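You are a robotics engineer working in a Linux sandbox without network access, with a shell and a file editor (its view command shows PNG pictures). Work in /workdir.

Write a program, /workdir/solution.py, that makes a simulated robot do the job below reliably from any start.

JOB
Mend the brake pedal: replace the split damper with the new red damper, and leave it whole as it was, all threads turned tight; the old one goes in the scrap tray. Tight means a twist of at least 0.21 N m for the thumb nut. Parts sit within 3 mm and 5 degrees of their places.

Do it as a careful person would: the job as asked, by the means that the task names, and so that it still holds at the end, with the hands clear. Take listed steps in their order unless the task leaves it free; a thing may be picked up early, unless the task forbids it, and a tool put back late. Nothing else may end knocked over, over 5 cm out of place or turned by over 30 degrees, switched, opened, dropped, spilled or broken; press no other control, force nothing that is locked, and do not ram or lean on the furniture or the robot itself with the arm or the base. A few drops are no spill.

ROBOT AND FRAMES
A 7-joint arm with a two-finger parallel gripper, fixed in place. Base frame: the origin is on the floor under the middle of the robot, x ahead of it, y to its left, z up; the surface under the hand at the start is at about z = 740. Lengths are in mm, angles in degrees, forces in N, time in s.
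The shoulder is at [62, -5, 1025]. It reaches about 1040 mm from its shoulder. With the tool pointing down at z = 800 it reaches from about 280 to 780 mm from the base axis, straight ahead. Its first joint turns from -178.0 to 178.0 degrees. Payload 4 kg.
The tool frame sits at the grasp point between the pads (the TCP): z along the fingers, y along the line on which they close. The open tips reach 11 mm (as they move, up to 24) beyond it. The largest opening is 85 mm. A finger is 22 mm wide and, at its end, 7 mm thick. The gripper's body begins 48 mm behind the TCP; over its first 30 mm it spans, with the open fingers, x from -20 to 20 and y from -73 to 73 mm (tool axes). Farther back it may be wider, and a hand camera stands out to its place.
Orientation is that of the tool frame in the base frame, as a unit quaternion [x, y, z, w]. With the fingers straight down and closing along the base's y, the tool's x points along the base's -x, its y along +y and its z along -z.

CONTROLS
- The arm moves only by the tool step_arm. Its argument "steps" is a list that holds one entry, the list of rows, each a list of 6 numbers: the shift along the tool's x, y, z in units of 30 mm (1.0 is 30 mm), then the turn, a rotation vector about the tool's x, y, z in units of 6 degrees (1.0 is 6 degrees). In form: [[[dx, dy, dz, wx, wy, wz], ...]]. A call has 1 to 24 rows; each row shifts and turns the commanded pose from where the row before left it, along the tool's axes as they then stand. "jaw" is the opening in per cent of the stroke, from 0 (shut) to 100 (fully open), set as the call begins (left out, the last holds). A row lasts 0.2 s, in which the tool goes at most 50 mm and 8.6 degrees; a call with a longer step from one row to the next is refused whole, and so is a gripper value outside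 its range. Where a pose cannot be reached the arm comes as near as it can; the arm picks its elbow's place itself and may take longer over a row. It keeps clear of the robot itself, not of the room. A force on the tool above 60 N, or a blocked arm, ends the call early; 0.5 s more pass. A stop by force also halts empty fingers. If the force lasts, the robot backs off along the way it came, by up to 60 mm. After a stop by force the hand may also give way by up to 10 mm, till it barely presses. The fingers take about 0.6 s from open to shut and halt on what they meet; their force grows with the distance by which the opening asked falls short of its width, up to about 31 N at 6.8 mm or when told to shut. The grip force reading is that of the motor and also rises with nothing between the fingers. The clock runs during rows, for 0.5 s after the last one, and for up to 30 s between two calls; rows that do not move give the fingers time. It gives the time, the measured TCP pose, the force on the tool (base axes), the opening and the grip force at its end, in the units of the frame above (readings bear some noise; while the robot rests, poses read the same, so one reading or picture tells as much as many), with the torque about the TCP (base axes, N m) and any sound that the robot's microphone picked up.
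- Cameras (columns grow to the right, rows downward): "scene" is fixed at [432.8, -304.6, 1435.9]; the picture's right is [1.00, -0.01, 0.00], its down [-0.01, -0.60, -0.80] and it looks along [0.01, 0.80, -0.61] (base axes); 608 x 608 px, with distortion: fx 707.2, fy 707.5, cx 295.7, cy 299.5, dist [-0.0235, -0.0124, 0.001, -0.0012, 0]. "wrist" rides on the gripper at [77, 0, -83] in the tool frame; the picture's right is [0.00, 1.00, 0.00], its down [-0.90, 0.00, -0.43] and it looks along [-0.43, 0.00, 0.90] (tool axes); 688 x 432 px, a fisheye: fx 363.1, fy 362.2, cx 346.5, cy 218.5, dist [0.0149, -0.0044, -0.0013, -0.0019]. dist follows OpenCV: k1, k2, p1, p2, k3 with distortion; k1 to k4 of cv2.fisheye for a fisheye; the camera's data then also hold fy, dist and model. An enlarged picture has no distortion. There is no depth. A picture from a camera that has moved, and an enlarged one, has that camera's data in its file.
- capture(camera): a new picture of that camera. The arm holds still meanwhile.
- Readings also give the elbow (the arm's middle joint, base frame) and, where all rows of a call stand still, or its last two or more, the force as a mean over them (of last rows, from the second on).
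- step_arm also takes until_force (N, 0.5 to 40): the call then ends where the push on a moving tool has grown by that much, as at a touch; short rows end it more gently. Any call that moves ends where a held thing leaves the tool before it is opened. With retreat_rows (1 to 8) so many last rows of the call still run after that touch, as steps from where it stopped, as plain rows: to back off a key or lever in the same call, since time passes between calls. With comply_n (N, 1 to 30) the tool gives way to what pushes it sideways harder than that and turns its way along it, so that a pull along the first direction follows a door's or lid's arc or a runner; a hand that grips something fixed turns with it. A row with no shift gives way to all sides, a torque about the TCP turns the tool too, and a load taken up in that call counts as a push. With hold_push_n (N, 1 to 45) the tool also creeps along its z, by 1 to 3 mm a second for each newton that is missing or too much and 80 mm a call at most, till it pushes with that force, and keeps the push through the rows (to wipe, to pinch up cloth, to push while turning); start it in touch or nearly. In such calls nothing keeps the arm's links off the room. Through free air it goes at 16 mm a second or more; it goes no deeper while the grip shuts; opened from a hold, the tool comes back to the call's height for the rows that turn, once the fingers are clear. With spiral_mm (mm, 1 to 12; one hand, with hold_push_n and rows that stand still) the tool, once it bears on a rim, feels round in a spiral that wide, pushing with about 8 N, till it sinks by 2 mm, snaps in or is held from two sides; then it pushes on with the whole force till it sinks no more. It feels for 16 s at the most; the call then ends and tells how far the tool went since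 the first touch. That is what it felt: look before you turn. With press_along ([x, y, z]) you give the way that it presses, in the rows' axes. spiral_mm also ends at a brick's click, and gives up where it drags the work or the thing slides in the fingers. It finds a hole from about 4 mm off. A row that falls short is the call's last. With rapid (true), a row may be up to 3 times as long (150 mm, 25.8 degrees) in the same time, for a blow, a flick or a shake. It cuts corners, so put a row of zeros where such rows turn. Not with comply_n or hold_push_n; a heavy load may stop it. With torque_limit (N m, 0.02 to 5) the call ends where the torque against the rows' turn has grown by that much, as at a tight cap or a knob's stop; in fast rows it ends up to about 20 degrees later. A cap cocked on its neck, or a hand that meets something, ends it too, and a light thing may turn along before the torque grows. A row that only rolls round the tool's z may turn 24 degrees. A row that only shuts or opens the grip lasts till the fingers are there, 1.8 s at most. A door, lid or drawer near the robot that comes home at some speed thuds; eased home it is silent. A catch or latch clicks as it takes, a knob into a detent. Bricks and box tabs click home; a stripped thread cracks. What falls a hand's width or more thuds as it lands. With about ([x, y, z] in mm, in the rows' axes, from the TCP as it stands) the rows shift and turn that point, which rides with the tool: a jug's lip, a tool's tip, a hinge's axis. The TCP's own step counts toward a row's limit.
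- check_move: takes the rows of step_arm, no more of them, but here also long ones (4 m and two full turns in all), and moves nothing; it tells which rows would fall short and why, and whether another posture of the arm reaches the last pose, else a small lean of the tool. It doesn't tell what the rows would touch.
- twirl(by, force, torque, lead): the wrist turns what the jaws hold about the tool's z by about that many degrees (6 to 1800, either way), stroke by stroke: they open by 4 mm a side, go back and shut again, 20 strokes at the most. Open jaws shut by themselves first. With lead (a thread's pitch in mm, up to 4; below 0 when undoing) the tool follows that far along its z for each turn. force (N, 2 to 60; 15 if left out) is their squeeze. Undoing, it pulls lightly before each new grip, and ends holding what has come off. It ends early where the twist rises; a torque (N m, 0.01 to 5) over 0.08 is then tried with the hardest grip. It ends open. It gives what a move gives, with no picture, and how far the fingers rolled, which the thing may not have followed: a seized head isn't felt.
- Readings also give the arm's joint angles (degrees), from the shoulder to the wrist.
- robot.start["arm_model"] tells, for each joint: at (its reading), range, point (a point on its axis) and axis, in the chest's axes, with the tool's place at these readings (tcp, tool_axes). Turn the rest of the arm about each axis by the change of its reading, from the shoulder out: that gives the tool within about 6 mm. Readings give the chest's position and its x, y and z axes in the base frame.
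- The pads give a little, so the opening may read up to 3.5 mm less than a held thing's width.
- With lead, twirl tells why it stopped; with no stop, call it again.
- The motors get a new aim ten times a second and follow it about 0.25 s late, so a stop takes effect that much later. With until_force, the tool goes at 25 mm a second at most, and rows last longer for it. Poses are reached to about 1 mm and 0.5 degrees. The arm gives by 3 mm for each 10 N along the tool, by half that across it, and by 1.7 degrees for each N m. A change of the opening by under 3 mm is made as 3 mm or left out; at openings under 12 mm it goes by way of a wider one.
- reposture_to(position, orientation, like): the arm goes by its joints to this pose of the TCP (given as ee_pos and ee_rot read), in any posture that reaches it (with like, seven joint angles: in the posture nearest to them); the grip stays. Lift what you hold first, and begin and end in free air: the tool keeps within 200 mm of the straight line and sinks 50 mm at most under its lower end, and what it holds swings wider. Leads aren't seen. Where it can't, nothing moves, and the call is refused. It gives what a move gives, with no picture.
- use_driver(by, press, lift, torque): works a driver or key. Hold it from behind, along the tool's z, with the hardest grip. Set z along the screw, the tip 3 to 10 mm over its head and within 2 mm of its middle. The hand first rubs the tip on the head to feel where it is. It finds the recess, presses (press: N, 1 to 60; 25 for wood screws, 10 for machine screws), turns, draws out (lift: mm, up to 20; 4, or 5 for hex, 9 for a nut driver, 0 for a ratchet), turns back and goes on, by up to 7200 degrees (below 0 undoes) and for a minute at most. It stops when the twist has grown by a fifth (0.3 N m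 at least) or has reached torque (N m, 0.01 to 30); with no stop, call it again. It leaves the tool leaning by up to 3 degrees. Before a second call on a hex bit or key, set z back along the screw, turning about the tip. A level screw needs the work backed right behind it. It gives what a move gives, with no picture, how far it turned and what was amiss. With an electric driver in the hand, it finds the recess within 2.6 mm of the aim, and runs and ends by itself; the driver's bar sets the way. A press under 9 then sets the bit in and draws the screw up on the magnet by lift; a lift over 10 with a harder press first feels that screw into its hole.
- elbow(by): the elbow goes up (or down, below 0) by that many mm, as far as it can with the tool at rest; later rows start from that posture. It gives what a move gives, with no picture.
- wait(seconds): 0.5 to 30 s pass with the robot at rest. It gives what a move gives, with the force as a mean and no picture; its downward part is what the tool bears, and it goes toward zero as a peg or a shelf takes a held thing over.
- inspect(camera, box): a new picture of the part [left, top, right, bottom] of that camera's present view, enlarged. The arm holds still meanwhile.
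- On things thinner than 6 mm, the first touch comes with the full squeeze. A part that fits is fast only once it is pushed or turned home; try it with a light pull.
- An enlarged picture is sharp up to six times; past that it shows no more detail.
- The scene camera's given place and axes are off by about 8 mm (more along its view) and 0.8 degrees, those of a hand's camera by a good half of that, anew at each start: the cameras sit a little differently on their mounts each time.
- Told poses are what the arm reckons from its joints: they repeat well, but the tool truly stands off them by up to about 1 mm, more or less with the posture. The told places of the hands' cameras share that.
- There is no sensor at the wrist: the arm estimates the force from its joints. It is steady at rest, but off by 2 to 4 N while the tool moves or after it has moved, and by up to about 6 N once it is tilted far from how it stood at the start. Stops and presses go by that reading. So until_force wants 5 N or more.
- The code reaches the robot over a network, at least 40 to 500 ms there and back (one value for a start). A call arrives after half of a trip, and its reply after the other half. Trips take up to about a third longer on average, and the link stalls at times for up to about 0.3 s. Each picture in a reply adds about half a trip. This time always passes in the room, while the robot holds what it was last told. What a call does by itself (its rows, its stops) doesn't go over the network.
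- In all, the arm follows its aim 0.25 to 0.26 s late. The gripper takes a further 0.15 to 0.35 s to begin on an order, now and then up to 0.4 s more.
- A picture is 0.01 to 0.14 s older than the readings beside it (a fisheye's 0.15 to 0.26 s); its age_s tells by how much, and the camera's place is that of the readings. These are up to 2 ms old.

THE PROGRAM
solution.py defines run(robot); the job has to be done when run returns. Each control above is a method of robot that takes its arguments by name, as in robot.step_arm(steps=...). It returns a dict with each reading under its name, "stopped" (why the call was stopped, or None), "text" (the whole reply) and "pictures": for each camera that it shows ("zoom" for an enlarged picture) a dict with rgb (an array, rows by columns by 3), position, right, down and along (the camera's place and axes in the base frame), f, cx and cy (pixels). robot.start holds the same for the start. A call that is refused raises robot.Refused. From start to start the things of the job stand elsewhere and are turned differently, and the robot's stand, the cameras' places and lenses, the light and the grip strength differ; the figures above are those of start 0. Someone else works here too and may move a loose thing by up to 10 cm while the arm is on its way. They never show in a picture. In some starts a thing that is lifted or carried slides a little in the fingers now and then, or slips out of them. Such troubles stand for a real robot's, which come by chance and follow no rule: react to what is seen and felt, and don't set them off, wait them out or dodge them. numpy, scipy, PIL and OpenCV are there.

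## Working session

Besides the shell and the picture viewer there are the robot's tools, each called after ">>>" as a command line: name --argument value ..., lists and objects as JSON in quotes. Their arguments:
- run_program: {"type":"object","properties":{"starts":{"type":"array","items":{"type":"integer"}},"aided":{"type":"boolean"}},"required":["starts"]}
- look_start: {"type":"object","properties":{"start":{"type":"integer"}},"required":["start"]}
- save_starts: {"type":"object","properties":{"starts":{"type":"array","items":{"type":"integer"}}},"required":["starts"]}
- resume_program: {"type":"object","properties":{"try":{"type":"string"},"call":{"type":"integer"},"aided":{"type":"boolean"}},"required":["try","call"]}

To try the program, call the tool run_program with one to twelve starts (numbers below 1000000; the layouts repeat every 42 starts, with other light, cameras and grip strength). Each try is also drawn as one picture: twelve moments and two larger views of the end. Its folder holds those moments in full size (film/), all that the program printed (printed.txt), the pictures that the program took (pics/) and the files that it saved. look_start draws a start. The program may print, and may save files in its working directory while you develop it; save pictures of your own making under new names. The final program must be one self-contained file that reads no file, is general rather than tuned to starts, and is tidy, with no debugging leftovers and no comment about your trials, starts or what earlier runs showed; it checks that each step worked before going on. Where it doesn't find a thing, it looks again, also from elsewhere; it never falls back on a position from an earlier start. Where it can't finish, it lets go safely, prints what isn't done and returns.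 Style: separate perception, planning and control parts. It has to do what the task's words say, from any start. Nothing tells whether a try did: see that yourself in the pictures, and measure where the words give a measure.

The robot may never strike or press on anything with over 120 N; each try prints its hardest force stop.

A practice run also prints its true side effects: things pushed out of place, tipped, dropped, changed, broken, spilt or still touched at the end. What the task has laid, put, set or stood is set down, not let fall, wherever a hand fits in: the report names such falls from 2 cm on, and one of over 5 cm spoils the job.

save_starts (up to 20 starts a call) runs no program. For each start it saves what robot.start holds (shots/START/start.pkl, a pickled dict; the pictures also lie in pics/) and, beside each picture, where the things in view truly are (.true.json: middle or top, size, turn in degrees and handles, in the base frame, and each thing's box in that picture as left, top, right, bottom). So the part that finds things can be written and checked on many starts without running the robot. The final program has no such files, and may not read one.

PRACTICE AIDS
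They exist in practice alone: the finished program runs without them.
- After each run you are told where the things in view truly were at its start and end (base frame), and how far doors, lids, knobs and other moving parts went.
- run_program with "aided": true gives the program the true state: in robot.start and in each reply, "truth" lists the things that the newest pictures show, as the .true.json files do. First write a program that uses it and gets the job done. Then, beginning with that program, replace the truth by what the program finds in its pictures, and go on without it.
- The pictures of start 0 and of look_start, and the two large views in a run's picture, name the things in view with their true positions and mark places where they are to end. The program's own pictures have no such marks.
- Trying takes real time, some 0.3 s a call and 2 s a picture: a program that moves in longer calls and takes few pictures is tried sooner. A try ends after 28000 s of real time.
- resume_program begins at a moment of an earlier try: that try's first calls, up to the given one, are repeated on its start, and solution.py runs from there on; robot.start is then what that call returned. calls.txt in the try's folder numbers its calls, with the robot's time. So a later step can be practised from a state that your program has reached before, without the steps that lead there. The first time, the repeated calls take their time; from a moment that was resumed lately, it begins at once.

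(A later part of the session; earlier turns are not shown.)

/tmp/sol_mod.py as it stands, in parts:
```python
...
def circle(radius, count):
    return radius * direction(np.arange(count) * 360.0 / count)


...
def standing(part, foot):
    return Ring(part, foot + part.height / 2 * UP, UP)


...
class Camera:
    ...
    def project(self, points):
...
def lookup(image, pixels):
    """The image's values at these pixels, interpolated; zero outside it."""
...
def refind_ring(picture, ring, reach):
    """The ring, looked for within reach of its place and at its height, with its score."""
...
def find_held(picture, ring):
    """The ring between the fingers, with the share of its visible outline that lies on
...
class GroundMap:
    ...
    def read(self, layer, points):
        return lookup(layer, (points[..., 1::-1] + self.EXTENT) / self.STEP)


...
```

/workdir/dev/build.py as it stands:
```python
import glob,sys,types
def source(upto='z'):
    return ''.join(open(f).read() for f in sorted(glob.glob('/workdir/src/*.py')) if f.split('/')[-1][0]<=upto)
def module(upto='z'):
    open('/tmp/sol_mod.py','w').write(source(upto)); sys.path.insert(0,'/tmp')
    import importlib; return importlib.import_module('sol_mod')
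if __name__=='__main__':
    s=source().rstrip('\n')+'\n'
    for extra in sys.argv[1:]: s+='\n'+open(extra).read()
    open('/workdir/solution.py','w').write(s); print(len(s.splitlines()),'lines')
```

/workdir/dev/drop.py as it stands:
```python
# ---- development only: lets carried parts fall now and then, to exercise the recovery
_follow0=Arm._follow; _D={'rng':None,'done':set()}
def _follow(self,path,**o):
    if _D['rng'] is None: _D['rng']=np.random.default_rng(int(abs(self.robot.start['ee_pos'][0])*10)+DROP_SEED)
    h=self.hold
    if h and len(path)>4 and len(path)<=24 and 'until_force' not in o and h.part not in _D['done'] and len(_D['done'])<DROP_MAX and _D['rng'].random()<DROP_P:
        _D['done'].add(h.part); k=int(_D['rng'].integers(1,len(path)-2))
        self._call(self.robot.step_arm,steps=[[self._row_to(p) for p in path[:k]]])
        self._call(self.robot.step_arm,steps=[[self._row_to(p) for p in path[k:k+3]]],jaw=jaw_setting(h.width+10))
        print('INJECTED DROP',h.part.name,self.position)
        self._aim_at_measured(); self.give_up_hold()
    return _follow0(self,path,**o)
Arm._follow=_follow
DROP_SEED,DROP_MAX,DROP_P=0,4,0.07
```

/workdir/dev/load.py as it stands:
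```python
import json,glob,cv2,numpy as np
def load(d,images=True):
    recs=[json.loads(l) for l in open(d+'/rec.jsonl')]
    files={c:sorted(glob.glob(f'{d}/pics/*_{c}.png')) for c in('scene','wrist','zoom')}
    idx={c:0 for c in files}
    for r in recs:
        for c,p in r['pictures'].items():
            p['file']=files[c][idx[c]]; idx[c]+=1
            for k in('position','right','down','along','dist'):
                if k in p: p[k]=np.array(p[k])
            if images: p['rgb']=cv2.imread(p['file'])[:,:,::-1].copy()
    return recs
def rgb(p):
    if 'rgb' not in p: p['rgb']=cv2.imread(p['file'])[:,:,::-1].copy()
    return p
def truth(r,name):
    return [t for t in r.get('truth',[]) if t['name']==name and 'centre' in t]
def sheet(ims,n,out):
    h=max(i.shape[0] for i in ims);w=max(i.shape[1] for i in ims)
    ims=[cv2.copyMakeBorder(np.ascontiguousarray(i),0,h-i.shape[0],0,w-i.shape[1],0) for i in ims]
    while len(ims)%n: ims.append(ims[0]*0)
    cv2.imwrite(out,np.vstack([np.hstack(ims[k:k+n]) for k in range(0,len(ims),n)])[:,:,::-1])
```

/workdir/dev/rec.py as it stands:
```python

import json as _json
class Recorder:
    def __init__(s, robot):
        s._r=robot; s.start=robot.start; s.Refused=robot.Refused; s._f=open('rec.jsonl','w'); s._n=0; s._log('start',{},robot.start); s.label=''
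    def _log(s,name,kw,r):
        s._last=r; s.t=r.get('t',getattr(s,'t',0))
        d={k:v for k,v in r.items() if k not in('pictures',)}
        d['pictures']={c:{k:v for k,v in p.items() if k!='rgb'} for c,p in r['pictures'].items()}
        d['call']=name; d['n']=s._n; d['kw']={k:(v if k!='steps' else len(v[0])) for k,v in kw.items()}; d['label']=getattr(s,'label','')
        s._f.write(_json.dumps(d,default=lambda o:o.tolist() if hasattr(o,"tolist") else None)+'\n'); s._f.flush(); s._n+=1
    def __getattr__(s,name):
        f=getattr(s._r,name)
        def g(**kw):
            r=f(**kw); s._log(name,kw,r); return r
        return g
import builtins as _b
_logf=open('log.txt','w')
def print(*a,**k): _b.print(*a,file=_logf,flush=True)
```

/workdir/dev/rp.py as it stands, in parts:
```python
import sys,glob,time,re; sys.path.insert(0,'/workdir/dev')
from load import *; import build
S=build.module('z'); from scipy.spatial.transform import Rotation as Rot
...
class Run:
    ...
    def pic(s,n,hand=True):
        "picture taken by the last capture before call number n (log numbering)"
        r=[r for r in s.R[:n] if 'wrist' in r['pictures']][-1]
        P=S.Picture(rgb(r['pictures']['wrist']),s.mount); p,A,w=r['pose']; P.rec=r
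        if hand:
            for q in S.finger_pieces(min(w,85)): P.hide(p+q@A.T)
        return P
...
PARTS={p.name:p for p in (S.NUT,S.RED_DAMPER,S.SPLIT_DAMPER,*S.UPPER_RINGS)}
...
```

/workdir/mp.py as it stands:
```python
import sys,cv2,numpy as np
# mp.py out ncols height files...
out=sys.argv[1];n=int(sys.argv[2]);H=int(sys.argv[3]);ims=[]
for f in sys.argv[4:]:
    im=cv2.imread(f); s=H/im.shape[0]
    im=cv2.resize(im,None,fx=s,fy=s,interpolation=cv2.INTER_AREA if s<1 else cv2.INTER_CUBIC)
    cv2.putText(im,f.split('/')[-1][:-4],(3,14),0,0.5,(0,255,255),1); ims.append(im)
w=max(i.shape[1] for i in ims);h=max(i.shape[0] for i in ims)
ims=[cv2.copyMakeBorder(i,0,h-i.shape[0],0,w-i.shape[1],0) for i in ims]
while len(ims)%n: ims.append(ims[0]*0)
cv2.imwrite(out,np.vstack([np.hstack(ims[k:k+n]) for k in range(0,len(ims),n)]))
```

>>> resume_program --try "042_start190505" --call 258

```text
start 190505: the program ran to its end; ended at 994 s after 170 calls; force stops 0; side effects: none; picture: runs/043_start190505/film.png
truly, at the start (base frame, mm): brake pedal middle [210.0, 628.0, 820.0], turned -9.0 degrees; red damper middle [412.0, 342.0, 750.0], turned -50.0 degrees; spacer middle [317.0, 611.0, 810.0], turned -9.0 degrees; yellow damper middle [317.0, 611.0, 825.0], turned -9.0 degrees; spacer middle [317.0, 611.0, 839.0], turned -9.0 degrees; coil spring middle [317.0, 611.0, 860.0], turned -9.0 degrees; brass collar middle [317.0, 611.0, 882.0], turned -9.0 degrees; thumb nut middle [317.0, 611.0, 895.0], turned -9.0 degrees; split damper middle [317.0, 611.0, 796.0], turned -9.0 degrees; scrap tray top [479.0, 216.0, 744.0], turned 104.0 degrees; scrap tray middle [479.0, 216.0, 752.0], turned 104.0 degrees
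truly, at the end (base frame, mm): brake pedal middle [210.0, 628.0, 820.0], turned -9.0 degrees; red damper middle [317.0, 611.0, 796.0], turned -21.0 degrees; spacer middle [317.0, 611.0, 810.0], turned -16.0 degrees; yellow damper middle [241.0, 446.0, 750.0], turned -8.0 degrees; spacer middle [316.0, 432.0, 744.0], turned -18.0 degrees; coil spring middle [211.0, 522.0, 756.0], turned -4.0 degrees; brass collar middle [362.0, 491.0, 746.0], turned -18.0 degrees; thumb nut middle [287.0, 506.0, 747.0], turned -18.0 degrees; split damper middle [477.0, 216.0, 754.0], turned -29.0 degrees; scrap tray top [479.0, 214.0, 744.0], turned 104.0 degrees; leaflet middle [559.0, 654.0, 873.0], turned -42.0 degrees; scrap tray middle [479.0, 214.0, 752.0], turned 104.0 degrees
Trying again: the split damper has been moved.
Not done: the yellow damper is not on the rod; the upper spacer is not on the rod; the coil spring is not on the rod; the brass collar is not on the rod; the thumb nut is not on the rod; the thumb nut has not been tightened.
```

```bash
cd /workdir && grep -n "" runs/043_start190505/log.txt | sed -n '/scrap_old/,/fit red/p' | grep -v "travel\|ROUTE\|feel_to\|find_tray" | cut -c1-190 | head -70
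```

```text
56:41> scrap_old_damper  t=748
57:41 > locate_tray  t=748
60:43 > locate split damper t=753
62:45   find split damper, [444.0, 289.0, 750.0], 12.00 -> (split damper[441.4, 290.5, 753.8] LYING 144, 0.64) 
63:45   find split damper, [444.0, 289.0, 750.0], 130.00 -> (split damper[441.4, 290.5, 753.8] LYING 144, 0.64) 
64:45 > pick_up split damper t=756
65:45  > locate split damper t=756
67:47    find split damper, [441.43, 290.47, 753.75], 12.00 -> (split damper[442.5, 290.1, 753.8] LYING 144, 0.63) 
68:47    find split damper, [441.43, 290.47, 753.75], 130.00 -> (split damper[442.5, 290.1, 753.8] LYING 144, 0.63) 
72:54   grip  -> True | pos [440.6, 295.0, 765.5] w 26.9 gf 40.9 F [1, -1, 2] q [30, 45, -12, 99, 14, 38, 57]
73:54 > find_room  t=777
74:54   parking_pose  -> ([165.83, 461.02, 740.0], P[161.2, 464.8, 765.0] sw69 t0) 
77:57   is_bare [165.83, 461.02, 740.0] -> True 
78:57 > set_down P[161.2, 464.8, 765.0] sw69 t0 t=784
81:60    find_held  -> (split damper[166.4, 460.7, 774.2] LYING -176, 0.67) 
82:60    trim_mount split damper[166.4, 460.7, 774.2] LYING -176 -> None 
83:60   check_hold  -> True 
85:61   lower_to 765.03 -> 0.67 | pos [161.3, 465.1, 765.7] w 26.9 gf 40.8 F [2, -2, 3] q [66, 45, -17, 100, 20, 38, 46]
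86:64  > locate split damper t=797
88:66    find split damper, [165.83, 461.02, 753.75], 12.00 -> (split damper[164.0, 449.0, 753.8] LYING -1, 0.72) 
89:66    find split damper, [165.83, 461.02, 753.75], 130.00 -> (split damper[164.0, 449.0, 753.8] LYING -1, 0.72) 
90:66 > pick_up split damper t=800
91:66  > locate split damper t=800
93:68    find split damper, [163.98, 449.0, 753.75], 12.00 -> (split damper[164.0, 449.2, 753.8] LYING -1, 0.73) 
94:68    find split damper, [163.98, 449.0, 753.75], 130.00 -> (split damper[164.0, 449.2, 753.8] LYING -1, 0.73) 
96:Trying again: the split damper has been moved.
97:73> scrap_old_damper  t=816
98:73 > locate_tray  t=816
101:76 > locate split damper t=823
103:78   find split damper, [164.04, 449.22, 753.75], 130.00 -> (split damper[231.4, 384.1, 753.8] LYING 160, 0.75) 
104:78   find split damper, [164.04, 449.22, 753.75], 12.00 -> (None, 0.00) 
105:78   find split damper, [164.04, 449.22, 753.75], 130.00 -> (split damper[231.4, 384.1, 753.8] LYING 160, 0.75) 
106:78 > pick_up split damper t=829
107:78  > locate split damper t=829
109:80    find split damper, [231.42, 384.14, 753.75], 12.00 -> (split damper[231.3, 384.7, 753.8] LYING 158, 0.71) 
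110:80    find split damper, [231.42, 384.14, 753.75], 130.00 -> (split damper[231.3, 384.7, 753.8] LYING 158, 0.71) 
114:87   grip  -> True | pos [248.0, 377.9, 765.8] w 27.3 gf 4.7 F [1, -1, 4] q [15, 65, -35, 94, -13, 55, 130]
115:87 > find_room  t=844
116:87   parking_pose  -> ([120.83, 536.02, 740.0], P[132.6, 534.4, 767.7] sw-83 t-40) 
119:90   is_bare [120.83, 536.02, 740.0] -> True 
120:90 > set_down P[132.6, 534.4, 767.7] sw-83 t-40 t=849
123:94    find_held  -> (split damper[117.6, 537.0, 769.7], 0.56) 
124:94   check_hold  -> False 
126:96   lower_to 767.67 -> -0.57 | pos [132.6, 534.5, 767.1] w 27.3 gf 5.8 F [2, -1, 4] q [66, 60, 8, 78, -48, 69, -40]
127:99  > locate split damper t=869
129:102    find split damper, [120.83, 536.02, 750.0], 12.00 -> (split damper[118.7, 535.6, 750.0], 0.72) 
130:102    find split damper, [120.83, 536.02, 750.0], 130.00 -> (split damper[118.7, 535.6, 750.0], 0.72) 
131:102 > pick_up split damper t=877
132:102  > locate split damper t=877
134:104    find split damper, [118.67, 535.62, 750.0], 12.00 -> (split damper[119.3, 535.3, 750.0], 0.71) 
135:104    find split damper, [118.67, 535.62, 750.0], 130.00 -> (split damper[119.3, 535.3, 750.0], 0.71) 
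139:111   grip  -> True | pos [128.2, 529.2, 768.2] w 27.3 gf 6.0 F [1, -2, 2] q [38, 59, -37, 102, -24, 22, 106]
140:111 > set_down P[479.4, 206.8, 771.8] sw81 t40 t=891
143:116    find_held  -> (split damper[475.6, 215.9, 774.0], 0.62) 
144:116    trim_mount split damper[475.6, 215.9, 774.0] -> None 
145:116   check_hold  -> True 
147:117   lower_to 771.77 -> 0.03 | pos [479.3, 206.5, 771.8] w 27.3 gf 4.9 F [2, -2, 0] q [-18, 56, -30, 102, -24, 38, 122]
148:120  > locate split damper t=911
150:122    find split damper, [476.99, 216.2, 754.0], 12.00 -> (split damper[476.7, 216.3, 754.0], 0.58) 
151:122    find split damper, [476.99, 216.2, 754.0], 130.00 -> (split damper[476.7, 216.3, 754.0], 0.58) 
152:122> fit red damper t=913
```

```bash
cd /workdir && sed -i 's/^DROP_SEED.*/DROP_SEED,DROP_MAX,DROP_P=7,4,0.10/' dev/drop.py && python dev/build.py dev/rec.py dev/wrap.py dev/drop.py
```

```text
2040 lines
```

>>> run_program --starts '[1001,1004,1008,1011,1015,1018,1022,1025,1029,1032]' --aided true

```text
start 1001: the program ran to its end; ended at 1344 s after 453 calls; force stops 0; side effects: none; picture: runs/044_start1001/film.png
truly, at the start (base frame, mm): brake pedal middle [210.0, 628.0, 820.0], turned -9.0 degrees; red damper middle [412.0, 342.0, 750.0], turned -50.0 degrees; spacer middle [317.0, 611.0, 810.0], turned -9.0 degrees; yellow damper middle [317.0, 611.0, 825.0], turned -9.0 degrees; spacer middle [317.0, 611.0, 839.0], turned -9.0 degrees; coil spring middle [317.0, 611.0, 860.0], turned -9.0 degrees; brass collar middle [317.0, 611.0, 882.0], turned -9.0 degrees; thumb nut middle [317.0, 611.0, 895.0], turned -9.0 degrees; split damper middle [317.0, 611.0, 796.0], turned -9.0 degrees; scrap tray top [479.0, 216.0, 744.0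], turned 104.0 degrees
truly, at the end (base frame, mm): brake pedal middle [210.0, 628.0, 820.0], turned -9.0 degrees; red damper middle [318.0, 612.0, 796.0], turned -12.0 degrees; spacer middle [317.0, 612.0, 810.0], turned -17.0 degrees; yellow damper middle [317.0, 612.0, 825.0], turned -143.0 degrees; spacer middle [317.0, 612.0, 839.0], turned -17.0 degrees; coil spring middle [317.0, 612.0, 860.0], turned -16.0 degrees; brass collar middle [317.0, 612.0, 882.0], turned -17.0 degrees; thumb nut middle [317.0, 611.0, 895.0], turned -27.0 degrees; split damper middle [477.0, 219.0, 754.0], turned -32.0 degrees; scrap tray top [479.0, 216.0, 744.0], turned 104.0 degrees
Trying again: the lower spacer slipped out of the fingers.
Trying again: the fingers did not close on the red damper.
Trying again: the yellow damper slipped out of the fingers.
Trying again: the thumb nut slipped out of the fingers.
The brake pedal is mended.

start 1004: the program ran to its end; ended at 1345 s after 475 calls; force stops 0; side effects: none; picture: runs/044_start1004/film.png
truly, at the start (base frame, mm): brake pedal middle [470.0, 188.0, 820.0], turned -135.0 degrees; red damper middle [269.0, -101.0, 750.0], turned -97.0 degrees; spacer middle [394.0, 111.0, 810.0], turned -135.0 degrees; yellow damper middle [394.0, 111.0, 825.0], turned -135.0 degrees; spacer middle [394.0, 111.0, 839.0], turned -135.0 degrees; coil spring middle [394.0, 111.0, 860.0], turned -135.0 degrees; brass collar middle [394.0, 111.0, 882.0], turned -135.0 degrees; thumb nut middle [394.0, 111.0, 895.0], turned -135.0 degrees; split damper middle [394.0, 111.0, 796.0], turned -135.0 degrees; scrap tray top [440.0, -66.0, 744.0], turned -130.0 degrees; scrap tray middle [440.0, -66.0,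 752.0], turned -130.0 degrees; leaflet middle [801.0, -13.0, 873.0], turned -94.0 degrees
truly, at the end (base frame, mm): brake pedal middle [470.0, 188.0, 820.0], turned -135.0 degrees; red damper middle [394.0, 111.0, 796.0], turned -76.0 degrees; spacer middle [394.0, 111.0, 810.0], turned -135.0 degrees; yellow damper middle [394.0, 111.0, 825.0], turned -134.0 degrees; spacer middle [394.0, 112.0, 839.0], turned -135.0 degrees; coil spring middle [394.0, 112.0, 860.0], turned -139.0 degrees; brass collar middle [394.0, 111.0, 882.0], turned -136.0 degrees; thumb nut middle [394.0, 111.0, 895.0], turned 40.0 degrees; split damper middle [444.0, -70.0, 754.0], turned 177.0 degrees; scrap tray top [444.0, -73.0, 744.0], turned -135.0 degrees; scrap tray middle [444.0, -73.0, 752.0], turned -135.0 degrees; leaflet middle [801.0, -13.0, 873.0], turned -94.0 degrees
Trying again: the brass collar slipped out of the fingers.
Trying again: the upper spacer slipped out of the fingers.
Trying again: the lower spacer slipped out of the fingers.
Trying again: the thumb nut slipped out of the fingers.
Trying again: the thumb nut slid past its thread, as it does upside down.
The brake pedal is mended.

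start 1008: the program ran to its end; ended at 1213 s after 489 calls; force stops 0; side effects: none; picture: runs/044_start1008/film.png
truly, at the start (base frame, mm): brake pedal middle [370.0, 596.0, 820.0], turned -48.0 degrees; red damper middle [532.0, 275.0, 750.0], turned -37.0 degrees; spacer middle [442.0, 515.0, 810.0], turned -48.0 degrees; yellow damper middle [442.0, 515.0, 825.0], turned -48.0 degrees; spacer middle [442.0, 515.0, 839.0], turned -48.0 degrees; coil spring middle [442.0, 515.0, 860.0], turned -48.0 degrees; brass collar middle [442.0, 515.0, 882.0], turned -48.0 degrees; thumb nut middle [442.0, 515.0, 895.0], turned -48.0 degrees; split damper middle [442.0, 515.0, 796.0], turned -48.0 degrees; scrap tray top [601.0, 213.0, 744.0], turned 107.0 degrees
truly, at the end (base frame, mm): brake pedal middle [370.0, 596.0, 820.0], turned -48.0 degrees; red damper middle [442.0, 516.0, 796.0], turned 122.0 degrees; spacer middle [442.0, 515.0, 810.0], turned -49.0 degrees; yellow damper middle [442.0, 515.0, 825.0], turned -49.0 degrees; spacer middle [442.0, 515.0, 839.0], turned -26.0 degrees; coil spring middle [442.0, 516.0, 860.0], turned -51.0 degrees; brass collar middle [442.0, 515.0, 882.0], turned -48.0 degrees; thumb nut middle [442.0, 515.0, 895.0], turned -72.0 degrees; split damper middle [601.0, 204.0, 754.0], turned -50.0 degrees; scrap tray top [603.0, 214.0, 744.0], turned 107.0 degrees
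Trying again: the lower spacer has been moved.
Trying again: the lower spacer has been moved.
Trying again: the lower spacer has been moved.
Trying again: the lower spacer has been moved.
Trying again: the upper spacer slipped out of the fingers.
Trying again: the coil spring slipped out of the fingers.
The brake pedal is mended.

start 1011: the program ran to its end; ended at 1192 s after 444 calls; force stops 0; side effects: none; picture: runs/044_start1011/film.png
truly, at the start (base frame, mm): brake pedal middle [114.0, 702.0, 820.0], turned -16.0 degrees; red damper middle [337.0, 365.0, 750.0], turned -32.0 degrees; spacer middle [218.0, 672.0, 810.0], turned -16.0 degrees; yellow damper middle [218.0, 672.0, 825.0], turned -16.0 degrees; spacer middle [218.0, 672.0, 839.0], turned -16.0 degrees; coil spring middle [218.0, 672.0, 860.0], turned -16.0 degrees; brass collar middle [218.0, 672.0, 882.0], turned -16.0 degrees; thumb nut middle [218.0, 672.0, 895.0], turned -16.0 degrees; split damper middle [218.0, 672.0, 796.0], turned -16.0 degrees; scrap tray top [402.0, 305.0, 744.0], turned -115.0 degrees
truly, at the end (base frame, mm): brake pedal middle [114.0, 702.0, 820.0], turned -16.0 degrees; red damper middle [219.0, 673.0, 796.0], turned 129.0 degrees; spacer middle [219.0, 673.0, 810.0], turned 67.0 degrees; yellow damper middle [218.0, 673.0, 825.0], turned -16.0 degrees; spacer middle [219.0, 673.0, 839.0], turned -5.0 degrees; coil spring middle [218.0, 673.0, 860.0], turned -15.0 degrees; brass collar middle [219.0, 673.0, 882.0], turned -107.0 degrees; thumb nut middle [218.0, 673.0, 895.0], turned -24.0 degrees; split damper middle [401.0, 307.0, 754.0], turned 169.0 degrees; scrap tray top [402.0, 305.0, 744.0], turned -115.0 degrees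; scrap tray middle [402.0, 305.0, 752.0], turned -115.0 degrees
Trying again: the brass collar slipped out of the fingers.
Trying again: the upper spacer slipped out of the fingers.
Trying again: the split damper slipped out of the fingers.
Trying again: the lower spacer has shifted in the fingers.
Trying again: the lower spacer slipped out of the fingers.
The brake pedal is mended.

start 1015: the program ran to its end; ended at 1974 s after 870 calls; force stops 0; side effects: none; picture: runs/044_start1015/film.png
truly, at the start (base frame, mm): brake pedal middle [186.0, 585.0, 820.0], turned -43.0 degrees; red damper middle [364.0, 317.0, 750.0], turned -45.0 degrees; spacer middle [266.0, 512.0, 810.0], turned -43.0 degrees; yellow damper middle [266.0, 512.0, 825.0], turned -43.0 degrees; spacer middle [266.0, 512.0, 839.0], turned -43.0 degrees; coil spring middle [266.0, 512.0, 860.0], turned -43.0 degrees; brass collar middle [266.0, 512.0, 882.0], turned -43.0 degrees; thumb nut middle [266.0, 512.0, 895.0], turned -43.0 degrees; split damper middle [266.0, 512.0, 796.0], turned -43.0 degrees; scrap tray top [509.0, 383.0, 744.0], turned 93.0 degrees
truly, at the end (base frame, mm): brake pedal middle [187.0, 585.0, 820.0], turned -43.0 degrees; spacer middle [267.0, 512.0, 810.0], turned -18.0 degrees; spacer middle [267.0, 512.0, 839.0], turned -53.0 degrees; coil spring middle [266.0, 513.0, 860.0], turned 145.0 degrees; brass collar middle [267.0, 512.0, 882.0], turned 93.0 degrees; thumb nut middle [266.0, 512.0, 895.0], turned -68.0 degrees; split damper middle [509.0, 384.0, 754.0], turned -86.0 degrees; scrap tray top [509.0, 384.0, 744.0], turned 93.0 degrees; scrap tray middle [509.0, 384.0, 752.0], turned 93.0 degrees
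Trying again: the brass collar slipped out of the fingers.
Trying again: the coil spring slipped out of the fingers.
Trying again: the lower spacer has shifted in the fingers.
Trying again: the lower spacer slipped out of the fingers.
Trying again: the lower spacer did not go down the rod.
Trying again: the lower spacer slipped out of the fingers.
Trying again: the lower spacer has shifted in the fingers.
Trying again: the yellow damper slipped out of the fingers.
Trying again: the coil spring slipped out of the fingers.
Trying again: the coil spring slipped out of the fingers.
Trying again: the brass collar slipped out of the fingers.
Trying again: the thumb nut slipped out of the fingers.
Trying again: the thumb nut slipped out of the fingers.
The brake pedal is mended.

start 1018: the program ran to its end; ended at 37 s after 20 calls; force stops 0; side effects: none; picture: runs/044_start1018/film.png
truly, at the start (base frame, mm): brake pedal middle [379.0, 579.0, 820.0], turned -26.0 degrees; red damper middle [442.0, 230.0, 750.0], turned -46.0 degrees; spacer middle [476.0, 532.0, 810.0], turned -26.0 degrees; yellow damper middle [476.0, 532.0, 825.0], turned -26.0 degrees; spacer middle [476.0, 532.0, 839.0], turned -26.0 degrees; coil spring middle [476.0, 532.0, 860.0], turned -26.0 degrees; brass collar middle [476.0, 532.0, 882.0], turned -26.0 degrees; thumb nut middle [476.0, 532.0, 895.0], turned -26.0 degrees; split damper middle [476.0, 532.0, 796.0], turned -26.0 degrees; scrap tray top [321.0, 281.0, 744.0], turned 12.0 degrees; scrap tray middle [321.0, 281.0, 752.0], turned 12.0 degrees
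truly, at the end (base frame, mm): brake pedal middle [379.0, 579.0, 820.0], turned -26.0 degrees; red damper middle [442.0, 230.0, 750.0], turned -46.0 degrees; spacer middle [476.0, 532.0, 810.0], turned -26.0 degrees; yellow damper middle [476.0, 532.0, 825.0], turned -26.0 degrees; spacer middle [476.0, 532.0, 839.0], turned -26.0 degrees; coil spring middle [476.0, 532.0, 860.0], turned -26.0 degrees; brass collar middle [476.0, 532.0, 882.0], turned -26.0 degrees; thumb nut middle [476.0, 532.0, 895.0], turned -26.0 degrees; split damper middle [476.0, 532.0, 796.0], turned -26.0 degrees; scrap tray top [321.0, 281.0, 744.0], turned 12.0 degrees
Stopping: the pedal was not found.
Not done: the split damper is not in the scrap tray; the red damper is not on the rod; the thumb nut has not been tightened.

start 1022: the program ran to its end; ended at 1130 s after 424 calls; force stops 0; side effects: none; picture: runs/044_start1022/film.png
truly, at the start (base frame, mm): brake pedal middle [226.0, 565.0, 820.0], turned -24.0 degrees; red damper middle [446.0, 337.0, 750.0], turned -39.0 degrees; spacer middle [325.0, 522.0, 810.0], turned -24.0 degrees; yellow damper middle [325.0, 522.0, 825.0], turned -24.0 degrees; spacer middle [325.0, 522.0, 839.0], turned -24.0 degrees; coil spring middle [325.0, 522.0, 860.0], turned -24.0 degrees; brass collar middle [325.0, 522.0, 882.0], turned -24.0 degrees; thumb nut middle [325.0, 522.0, 895.0], turned -24.0 degrees; split damper middle [325.0, 522.0, 796.0], turned -24.0 degrees; scrap tray top [566.0, 226.0, 744.0], turned -45.0 degrees; scrap tray middle [566.0, 226.0, 752.0], turned -45.0 degrees
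truly, at the end (base frame, mm): brake pedal middle [226.0, 565.0, 820.0], turned -24.0 degrees; red damper middle [326.0, 522.0, 796.0], turned -21.0 degrees; spacer middle [326.0, 522.0, 810.0], turned -21.0 degrees; yellow damper middle [325.0, 522.0, 825.0], turned -21.0 degrees; spacer middle [325.0, 522.0, 839.0], turned -167.0 degrees; coil spring middle [325.0, 522.0, 860.0], turned -23.0 degrees; brass collar middle [326.0, 522.0, 882.0], turned -23.0 degrees; thumb nut middle [325.0, 522.0, 895.0], turned -14.0 degrees; split damper middle [565.0, 231.0, 754.0], turned -72.0 degrees; scrap tray top [566.0, 226.0, 744.0], turned -45.0 degrees; scrap tray middle [566.0, 226.0, 752.0], turned -45.0 degrees; leaflet middle [630.0, 556.0, 873.0], turned -36.0 degrees
Trying again: the upper spacer slipped out of the fingers.
Trying again: the thumb nut slipped out of the fingers.
The brake pedal is mended.

start 1025: the program ran to its end; ended at 1242 s after 462 calls; force stops 0; side effects: none; picture: runs/044_start1025/film.png
truly, at the start (base frame, mm): brake pedal middle [429.0, 310.0, 820.0], turned -114.0 degrees; red damper middle [323.0, -4.0, 750.0], turned -98.0 degrees; spacer middle [386.0, 211.0, 810.0], turned -114.0 degrees; yellow damper middle [386.0, 211.0, 825.0], turned -114.0 degrees; spacer middle [386.0, 211.0, 839.0], turned -114.0 degrees; coil spring middle [386.0, 211.0, 860.0], turned -114.0 degrees; brass collar middle [386.0, 211.0, 882.0], turned -114.0 degrees; thumb nut middle [386.0, 211.0, 895.0], turned -114.0 degrees; split damper middle [386.0, 211.0, 796.0], turned -114.0 degrees; scrap tray top [455.0, -60.0, 744.0], turned 52.0 degrees
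truly, at the end (base frame, mm): brake pedal middle [429.0, 310.0, 820.0], turned -114.0 degrees; red damper middle [386.0, 211.0, 796.0], turned -5.0 degrees; spacer middle [386.0, 211.0, 810.0], turned -108.0 degrees; yellow damper middle [386.0, 211.0, 825.0], turned -150.0 degrees; spacer middle [386.0, 211.0, 839.0], turned -109.0 degrees; coil spring middle [386.0, 211.0, 860.0], turned 18.0 degrees; brass collar middle [386.0, 211.0, 882.0], turned -106.0 degrees; thumb nut middle [386.0, 211.0, 895.0], turned -127.0 degrees; split damper middle [455.0, -60.0, 754.0], turned -165.0 degrees; scrap tray top [455.0, -60.0, 744.0], turned 52.0 degrees
Trying again: the coil spring slipped out of the fingers.
Trying again: the yellow damper slipped out of the fingers.
Trying again: the red damper slipped out of the fingers.
Trying again: the brass collar slipped out of the fingers.
The brake pedal is mended.

start 1029: the program ran to its end; ended at 679 s after 238 calls; force stops 0; side effects: none; picture: runs/044_start1029/film.png
truly, at the start (base frame, mm): brake pedal middle [240.0, 639.0, 820.0], turned -72.0 degrees; red damper middle [339.0, 218.0, 750.0], turned -58.0 degrees; spacer middle [273.0, 536.0, 810.0], turned -72.0 degrees; yellow damper middle [273.0, 536.0, 825.0], turned -72.0 degrees; spacer middle [273.0, 536.0, 839.0], turned -72.0 degrees; coil spring middle [273.0, 536.0, 860.0], turned -72.0 degrees; brass collar middle [273.0, 536.0, 882.0], turned -72.0 degrees; thumb nut middle [273.0, 536.0, 895.0], turned -72.0 degrees; split damper middle [273.0, 536.0, 796.0], turned -72.0 degrees; scrap tray top [418.0, 333.0, 744.0], turned 112.0 degrees; scrap tray middle [418.0, 333.0, 752.0], turned 112.0 degrees; leaflet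 middle [606.0, 618.0, 873.0], turned -49.0 degrees
truly, at the end (base frame, mm): brake pedal middle [240.0, 638.0, 820.0], turned -72.0 degrees; red damper middle [339.0, 218.0, 750.0], turned -58.0 degrees; spacer middle [186.0, 553.0, 744.0], turned -35.0 degrees; yellow damper middle [109.0, 491.0, 750.0], turned -54.0 degrees; spacer middle [394.0, 477.0, 744.0], turned -84.0 degrees; coil spring middle [289.0, 416.0, 756.0], turned -77.0 degrees; brass collar middle [184.0, 461.0, 746.0], turned -63.0 degrees; thumb nut middle [210.0, 528.0, 747.0], turned 53.0 degrees; split damper middle [274.0, 536.0, 796.0], turned -72.0 degrees; scrap tray top [418.0, 333.0, 744.0], turned 112.0 degrees; scrap tray middle [418.0, 333.0, 752.0], turned 112.0 degrees; leaflet middle [606.0, 618.0, 873.0], turned -49.0 degrees
Trying again: the brass collar slipped out of the fingers.
Trying again: the lower spacer slipped out of the fingers.
Stopping: there is no room to put the lower spacer down.
Not done: the split damper is not in the scrap tray; the red damper is not on the rod; the lower spacer is not on the rod; the yellow damper is not on the rod; the upper spacer is not on the rod; the coil spring is not on the rod; the brass collar is not on the rod; the thumb nut is not on the rod; the thumb nut has not been tightened.

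start 1032: the program ran to its end; ended at 1396 s after 466 calls; force stops 0; side effects: none; picture: runs/044_start1032/film.png
truly, at the start (base frame, mm): brake pedal middle [137.0, 606.0, 820.0], turned 16.0 degrees; red damper middle [387.0, 310.0, 750.0], turned -33.0 degrees; spacer middle [240.0, 636.0, 810.0], turned 16.0 degrees; yellow damper middle [240.0, 636.0, 825.0], turned 16.0 degrees; spacer middle [240.0, 636.0, 839.0], turned 16.0 degrees; coil spring middle [240.0, 636.0, 860.0], turned 16.0 degrees; brass collar middle [240.0, 636.0, 882.0], turned 16.0 degrees; thumb nut middle [240.0, 636.0, 895.0], turned 16.0 degrees; split damper middle [240.0, 636.0, 796.0], turned 16.0 degrees; scrap tray top [297.0, 328.0, 744.0], turned -160.0 degrees
truly, at the end (base frame, mm): 
Trying again: the thumb nut slipped out of the fingers.
Trying again: the coil spring slipped out of the fingers.
Trying again: the split damper slipped out of the fingers.
Trying again: the lower spacer slipped out of the fingers.
The brake pedal is mended.
```

```bash
cd /workdir; grep -v "travel\|ROUTE" runs/044_start1018/log.txt | cut -c1-170; A=runs/044_start1018/pics; python mp.py /tmp/m1.png 3 300 $(ls $A/*_wrist.png | sed -n 2,7p)
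```

```text
1> survey  t=0
3  reposture P[459.5, -184.5, 1132.2] sw83 t25 -> None | pos [459.7, -184.6, 1132.1] w 85.1 gf 0.1 F [0, -1, 2] q [-40, 19, 2, 73, -25, 94, 104]
5  find_pedal  -> (Pl[220.9, 165.6] 53.5, 0.37) 
7  find_pedal  -> (Pl[300.9, 105.3] 136.5, 0.39) 
9  find_pedal  -> (Pl[798.7, 467.2] 319.1, 0.52) 
11  find_pedal  -> (Pl[415.3, 571.1] 333.8, 0.61) 
13  find_pedal  -> (Pl[139.3, 386.9] 23.0, 0.52) 
15  find_pedal  -> (Pl[478.3, 542.4] 333.8, 0.66) 
17  find_pedal  -> (Pl[263.1, 119.3] 43.6, 0.43) 
19  find_pedal  -> (Pl[342.0, 72.1] 135.7, 0.50) 
21  find_pedal  -> (Pl[202.8, 158.1] 45.2, 0.40) 
Stopping: the pedal was not found.
21> let_go  t=36
Not done: the split damper is not in the scrap tray; the red damper is not on the rod; the thumb nut has not been tightened.
```

View /tmp/m1.png

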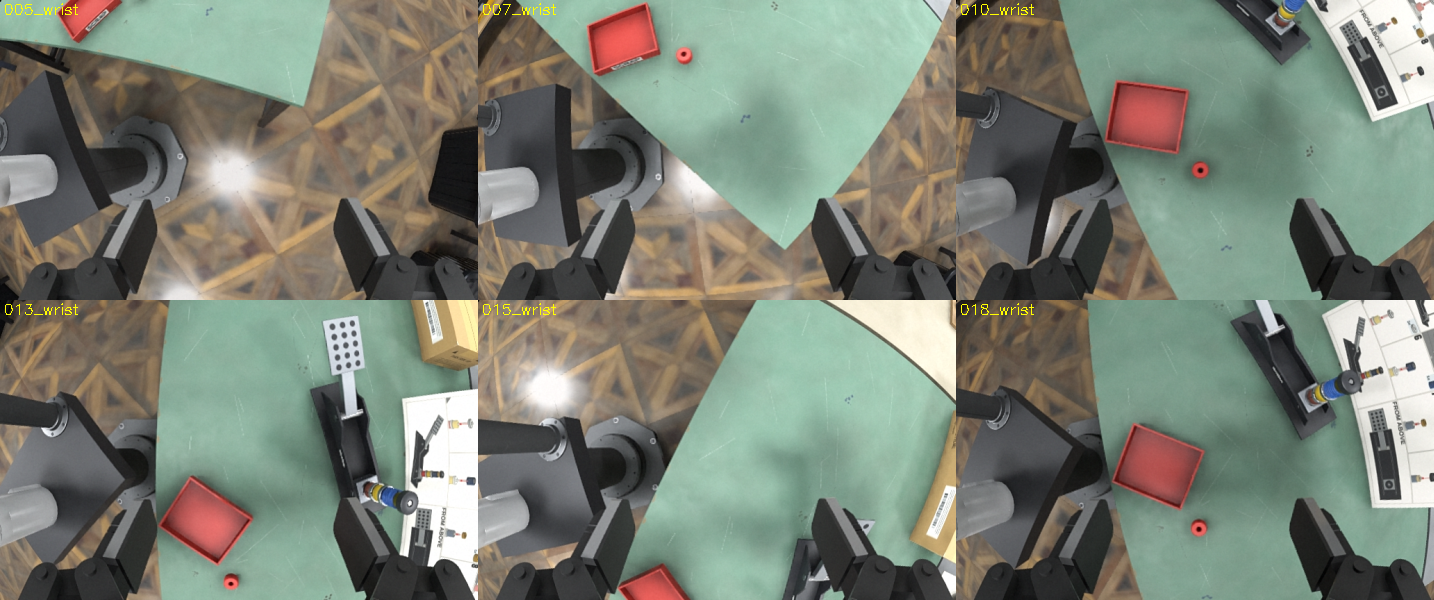

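```bash
cd /workdir && python - <<'EOF'
import glob,re,json,numpy as np
for d in sorted(glob.glob('runs/03[01]_*')+glob.glob('runs/04[14]_*')):
    L=open(d+'/log.txt').read().splitlines()
    i=next((k for k,l in enumerate(L) if '> calibrate' in l),len(L))
    sc=[(float(m[4]),float(m[1]),float(m[2]),float(m[3])) for l in L[:i] for m in [re.search(r'find_pedal  -> \(Pl\[(.*), (.*)\] (.*), (.*)\)',l)] if m]
    b=max(sc); mid=np.array(b[1:3])-108*np.array([np.cos(np.radians(b[3])),np.sin(np.radians(b[3]))])
    j=json.load(open(d+'/pics/000_scene.json')); e,s=np.array(j['position']),np.array(j['along']); c=e+s*(740-e[2])/s[2]; f=np.degrees(np.arctan2(c[1],c[0]))
    if len(sc)>4 or b[0]<.86: print(d[5:],len(sc),'best %.2f'%b[0],'mid r %d az-facing %d'%(np.hypot(*mid),np.degrees(np.arctan2(mid[1],mid[0]))-f),[s[0] for s in sc])
EOF
```

```text
030_start1 4 best 0.82 mid r 683 az-facing 30 [0.48, 0.54, 0.49, 0.82]
030_start14 9 best 0.82 mid r 608 az-facing 34 [0.55, 0.48, 0.61, 0.82, 0.5, 0.82, 0.59, 0.12, 0.46]
030_start18 9 best 0.75 mid r 638 az-facing 0 [0.6, 0.64, 0.64, 0.39, 0.43, 0.57, 0.75, 0.57, 0.45]
030_start19 7 best 0.89 mid r 642 az-facing 1 [0.58, 0.54, 0.82, 0.4, 0.35, 0.41, 0.89]
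030_start21 4 best 0.85 mid r 690 az-facing 0 [0.61, 0.67, 0.85, 0.42]
030_start22 6 best 0.90 mid r 684 az-facing 29 [0.43, 0.44, 0.62, 0.63, 0.33, 0.9]
030_start6 7 best 0.85 mid r 634 az-facing -1 [0.59, 0.74, 0.62, 0.25, 0.34, 0.29, 0.85]
030_start9 7 best 0.85 mid r 641 az-facing 1 [0.61, 0.66, 0.72, 0.5, 0.45, 0.58, 0.85]
031_start28 7 best 0.90 mid r 671 az-facing 3 [0.56, 0.68, 0.77, 0.44, 0.38, 0.49, 0.9]
031_start32 9 best 0.78 mid r 644 az-facing 0 [0.5, 0.71, 0.66, 0.0, 0.24, 0.45, 0.78, 0.36, 0.52]
031_start33 9 best 0.80 mid r 714 az-facing 33 [0.46, 0.61, 0.56, 0.8, 0.48, 0.77, 0.52, 0.53, 0.55]
031_start34 7 best 0.89 mid r 677 az-facing 3 [0.5, 0.5, 0.77, 0.37, 0.32, 0.39, 0.89]
031_start35 6 best 0.92 mid r 660 az-facing 29 [0.29, 0.63, 0.65, 0.64, 0.41, 0.92]
041_start202357 4 best 0.82 mid r 683 az-facing 36 [0.27, 0.5, 0.49, 0.82]
041_start282317 9 best 0.79 mid r 666 az-facing 1 [0.63, 0.74, 0.63, 0.44, 0.39, 0.47, 0.79, 0.59, 0.54]
041_start309790 6 best 0.89 mid r 724 az-facing 28 [0.55, 0.61, 0.51, 0.72, 0.31, 0.89]
041_start397191 7 best 0.94 mid r 608 az-facing 5 [0.54, 0.56, 0.82, 0.43, 0.36, 0.4, 0.94]
041_start925840 7 best 0.85 mid r 669 az-facing 0 [0.0, 0.66, 0.71, 0.27, 0.23, 0.44, 0.85]
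041_start987798 7 best 0.87 mid r 690 az-facing 5 [0.0, 0.63, 0.77, 0.42, 0.0, 0.53, 0.87]
044_start1001 7 best 0.89 mid r 660 az-facing 3 [0.64, 0.71, 0.69, 0.36, 0.38, 0.52, 0.89]
044_start1008 7 best 0.91 mid r 704 az-facing 2 [0.0, 0.52, 0.69, 0.41, 0.35, 0.44, 0.91]
044_start1018 9 best 0.66 mid r 702 az-facing 35 [0.37, 0.39, 0.52, 0.61, 0.52, 0.66, 0.43, 0.5, 0.4]
044_start1022 9 best 0.82 mid r 613 az-facing 34 [0.56, 0.58, 0.56, 0.81, 0.3, 0.82, 0.64, 0.0, 0.53]
044_start1032 7 best 0.90 mid r 612 az-facing 6 [0.58, 0.67, 0.76, 0.32, 0.36, 0.54, 0.9]
```

```bash
cd /workdir && grep -v "travel\|ROUTE\|feel_to\|find_tray\|trim_m" runs/044_start1029/log.txt | sed -n '/put_aside lower/,$p' | cut -c1-170 | head -50; echo; grep -v "travel\|ROUTE\|feel_to\|find_tray\|trim_m" runs/044_start1008/log.txt | sed -n '/fit lower/,/thread/p' | cut -c1-170 | head -40
```

```text
160> put_aside lower spacer t=493
160 > find_room  t=493
160   parking_pose  -> ([109.16, 580.94, 740.0], P[115.6, 576.3, 766.1] sw65 t40) 
162   is_bare [109.16, 580.94, 740.0] -> True 
162 > take_off lower spacer t=496
162  > sight_rod  t=496
165    find_rod_tip  -> [274.01, 535.6, 901.0] 
169   grip  -> True | pos [278.8, 529.1, 830.5] w 32.1 gf 34.7 F [-1, -1, 0] q [29, 52, -30, 93, -28, 36, 103]
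170 > set_down P[115.6, 576.3, 766.1] sw65 t40 t=514
INJECTED DROP lower spacer [238.9 545.9 950.3]
Trying again: the lower spacer slipped out of the fingers.
177  find_rod_tip  -> [273.88, 535.86, 901.0] 
177 misfit lower spacer, 1 -> inf 
177> put_aside lower spacer t=521
177 > locate lower spacer t=521
179   find lower spacer, [238.9, 545.9, 744.5], 12.00 -> (lower spacer[247.7, 552.8, 764.8] LYING 25, 0.08) 
179   find lower spacer, [238.9, 545.9, 744.5], 130.00 -> (lower spacer[181.3, 548.7, 755.8] LYING 75, 0.27) 
181   find lower spacer, [396.39, 507.96, 1116.31], 450.00 -> (lower spacer[151.2, 546.9, 744.5], 0.07) 
183   find lower spacer, [275.36, 646.61, 1116.3], 450.00 -> (lower spacer[235.6, 521.3, 753.5], 0.09) 
185   find lower spacer, [148.5, 521.97, 1116.41], 450.00 -> (lower spacer[181.3, 548.1, 755.8] LYING 63, 0.32) 
187   find lower spacer, [181.3, 548.07, 755.75], 12.00 -> (lower spacer[181.7, 547.3, 755.8] LYING 48, 0.34) 
187   find lower spacer, [181.3, 548.07, 755.75], 130.00 -> (lower spacer[181.7, 547.3, 755.8] LYING 48, 0.34) 
187 > pick_up lower spacer t=543
187  > locate lower spacer t=543
189    find lower spacer, [181.74, 547.34, 755.75], 12.00 -> (lower spacer[182.0, 547.3, 755.8] LYING 47, 0.32) 
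189    find lower spacer, [181.74, 547.34, 755.75], 130.00 -> (lower spacer[182.0, 547.3, 755.8] LYING 47, 0.32) 
198   grip  -> True | pos [164.9, 525.0, 765.4] w 32.1 gf 34.9 F [-2, -3, -2] q [84, 55, -18, 125, 129, 60, -167]
198 > find_room  t=570
198   parking_pose  -> ([109.01, 580.6, 740.0], P[116.8, 575.0, 767.4] sw-114 t-40) 
201   is_bare [109.01, 580.6, 740.0] -> False 
201   parking_pose  -> ([244.01, 355.6, 740.0], P[251.0, 348.9, 767.4] sw-98 t-40) 
203    find thumb nut, [167.73, 536.61, 747.0], 130.00 -> (thumb nut[204.2, 639.8, 764.4] LYING 1, 0.31) 
203   is_bare [244.01, 355.6, 740.0] -> False 
203   parking_pose  -> ([379.01, 550.6, 740.0], P[385.9, 543.8, 767.4] sw-99 t-40) 
205    find thumb nut, [167.73, 536.61, 747.0], 130.00 -> (thumb nut[264.4, 505.4, 764.4] LYING 112, 0.23) 
205   is_bare [379.01, 550.6, 740.0] -> False 
205   parking_pose  -> ([244.01, 355.6, 740.0], P[251.0, 348.9, 767.4] sw-98 t-40) 
207    find thumb nut, [167.73, 536.61, 747.0], 130.00 -> (thumb nut[206.6, 631.1, 764.4] LYING 2, 0.27) 
207   is_bare [244.01, 355.6, 740.0] -> False 
207   parking_pose  -> ([109.01, 580.6, 740.0], P[116.8, 575.0, 767.4] sw-114 t-40) 
211   is_bare [109.01, 580.6, 740.0] -> False 
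211   parking_pose  -> ([379.01, 550.6, 740.0], P[385.9, 543.8, 767.4] sw-99 t-40) 
213    find thumb nut, [167.73, 536.61, 747.0], 130.00 -> (thumb nut[271.5, 507.3, 764.4] LYING 120, 0.21) 
213   is_bare [379.01, 550.6, 740.0] -> False 
213   parking_pose  -> ([244.01, 355.6, 740.0], P[251.0, 348.9, 767.4] sw-98 t-40) 
215    find thumb nut, [167.73, 536.61, 747.0], 130.00 -> (thumb nut[206.2, 633.6, 764.4] LYING 1, 0.28) 
215   is_bare [244.01, 355.6, 740.0] -> False 
Stopping: there is no room to put the lower spacer down.
215> let_go  t=615
215 > find_room  t=615

222> fit lower spacer t=606
222 > pick_up lower spacer t=606
222  > locate lower spacer t=606
224    find lower spacer, [501.46, 352.39, 744.5], 12.00 -> (lower spacer[500.6, 352.2, 744.5], 0.81) 
224    find lower spacer, [501.46, 352.39, 744.5], 130.00 -> (lower spacer[500.6, 352.2, 744.5], 0.81) 
Trying again: the lower spacer has been moved.
228> fit lower spacer t=615
228 > pick_up lower spacer t=615
228  > locate lower spacer t=615
230    find lower spacer, [500.63, 352.21, 744.5], 12.00 -> (lower spacer[501.2, 352.3, 744.5], 0.76) 
230    find lower spacer, [500.63, 352.21, 744.5], 130.00 -> (lower spacer[501.2, 352.3, 744.5], 0.76) 
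Trying again: the lower spacer has been moved.
234> review  t=623
234 > locate_tray  t=623
236 > locate thumb nut t=626
238   find thumb nut, [364.8, 441.86, 747.0], 12.00 -> (thumb nut[364.5, 441.8, 747.0], 0.63) 
238   find thumb nut, [364.8, 441.86, 747.0], 130.00 -> (thumb nut[364.5, 441.8, 747.0], 0.63) 
238 > locate brass collar t=631
240   find brass collar, [321.46, 500.94, 746.0], 12.00 -> (brass collar[321.0, 500.5, 746.0], 0.75) 
240   find brass collar, [321.46, 500.94, 746.0], 130.00 -> (brass collar[321.0, 500.5, 746.0], 0.75) 
240 > locate coil spring t=634
242   find coil spring, [440.73, 381.6, 756.0], 12.00 -> (coil spring[439.8, 381.4, 756.0], 0.69) 
242   find coil spring, [440.73, 381.6, 756.0], 130.00 -> (coil spring[439.8, 381.4, 756.0], 0.69) 
242 > locate upper spacer t=638
244   find upper spacer, [291.09, 441.4, 744.5], 12.00 -> (upper spacer[290.7, 441.2, 744.5], 0.79) 
244   find upper spacer, [291.09, 441.4, 744.5], 130.00 -> (upper spacer[290.7, 441.2, 744.5], 0.79) 
244 > locate yellow damper t=641
246   find yellow damper, [366.03, 366.43, 750.0], 12.00 -> (yellow damper[365.7, 366.4, 750.0], 0.83) 
246   find yellow damper, [366.03, 366.43, 750.0], 130.00 -> (yellow damper[365.7, 366.4, 750.0], 0.83) 
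246 > locate lower spacer t=644
248   find lower spacer, [501.24, 352.26, 744.5], 12.00 -> (lower spacer[501.2, 352.0, 744.5], 0.80) 
248   find lower spacer, [501.24, 352.26, 744.5], 130.00 -> (lower spacer[501.2, 352.0, 744.5], 0.80) 
248 > locate split damper t=648
250   find split damper, [599.36, 204.77, 754.0], 12.00 -> (split damper[599.9, 204.7, 754.0], 0.63) 
250   find split damper, [599.36, 204.77, 754.0], 130.00 -> (split damper[599.9, 204.7, 754.0], 0.63) 
250> fit lower spacer t=651
250 > pick_up lower spacer t=651
250  > locate lower spacer t=651
252    find lower spacer, [501.21, 351.99, 744.5], 12.00 -> (lower spacer[501.4, 352.4, 744.5], 0.76) 
252    find lower spacer, [501.21, 351.99, 744.5], 130.00 -> (lower spacer[501.4, 352.4, 744.5], 0.76) 
```

```bash
cd /workdir && cat > /tmp/v.py <<'EOF'
import sys; sys.path.insert(0,'/workdir/dev')
from rp import *
ims=[]
def full(R,n,lab):
    P=R.pic(n); im=P.camera.data['rgb'].copy(); im=cv2.resize(im,None,fx=.7,fy=.7,interpolation=cv2.INTER_AREA); cv2.putText(im,lab,(2,12),0,.45,(255,255,0),1); return im
R=Run('044_start1029'); ims+=[full(R,n,'1029 %d'%n) for n in (179,189,201)]
R=Run('044_start1008'); ims+=[full(R,n,'1008 %d'%n) for n in (224,227,233)]
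cv2.imwrite('/tmp/m1.png',np.vstack([np.hstack(ims[k:k+3]) for k in range(0,6,3)])[...,::-1])
P=R.pic(227); r=S.standing(PARTS['lower spacer'],np.array([500.6,352.2,740])); print(S.refind_ring(P,r,6.0), S.find_held(P,r)[1]); 
px=P.camera.project(r.top+S.circle(11,8)); print(S.lookup(P.tones,px))
EOF
python /tmp/v.py
```

```text
(Ring(part=Part(name='lower spacer', colour='silver', diameter=31.5, height=9.0, rubber=False), centre=array([501.23, 351.48, 744.5 ]), axis=array([0., 0., 1.])), np.float64(0.2787969150420762)) 0.746354372271421
[[ 0.21  0.15 -0.38]
 [ 0.21  0.15 -0.34]
 [ 0.21  0.15 -0.07]
 [ 0.21  0.15 -0.28]
 [ 0.23  0.16 -0.5 ]
 [ 0.21  0.15 -0.39]
 [ 0.21  0.16 -0.52]
 [ 0.22  0.16 -0.46]]
```

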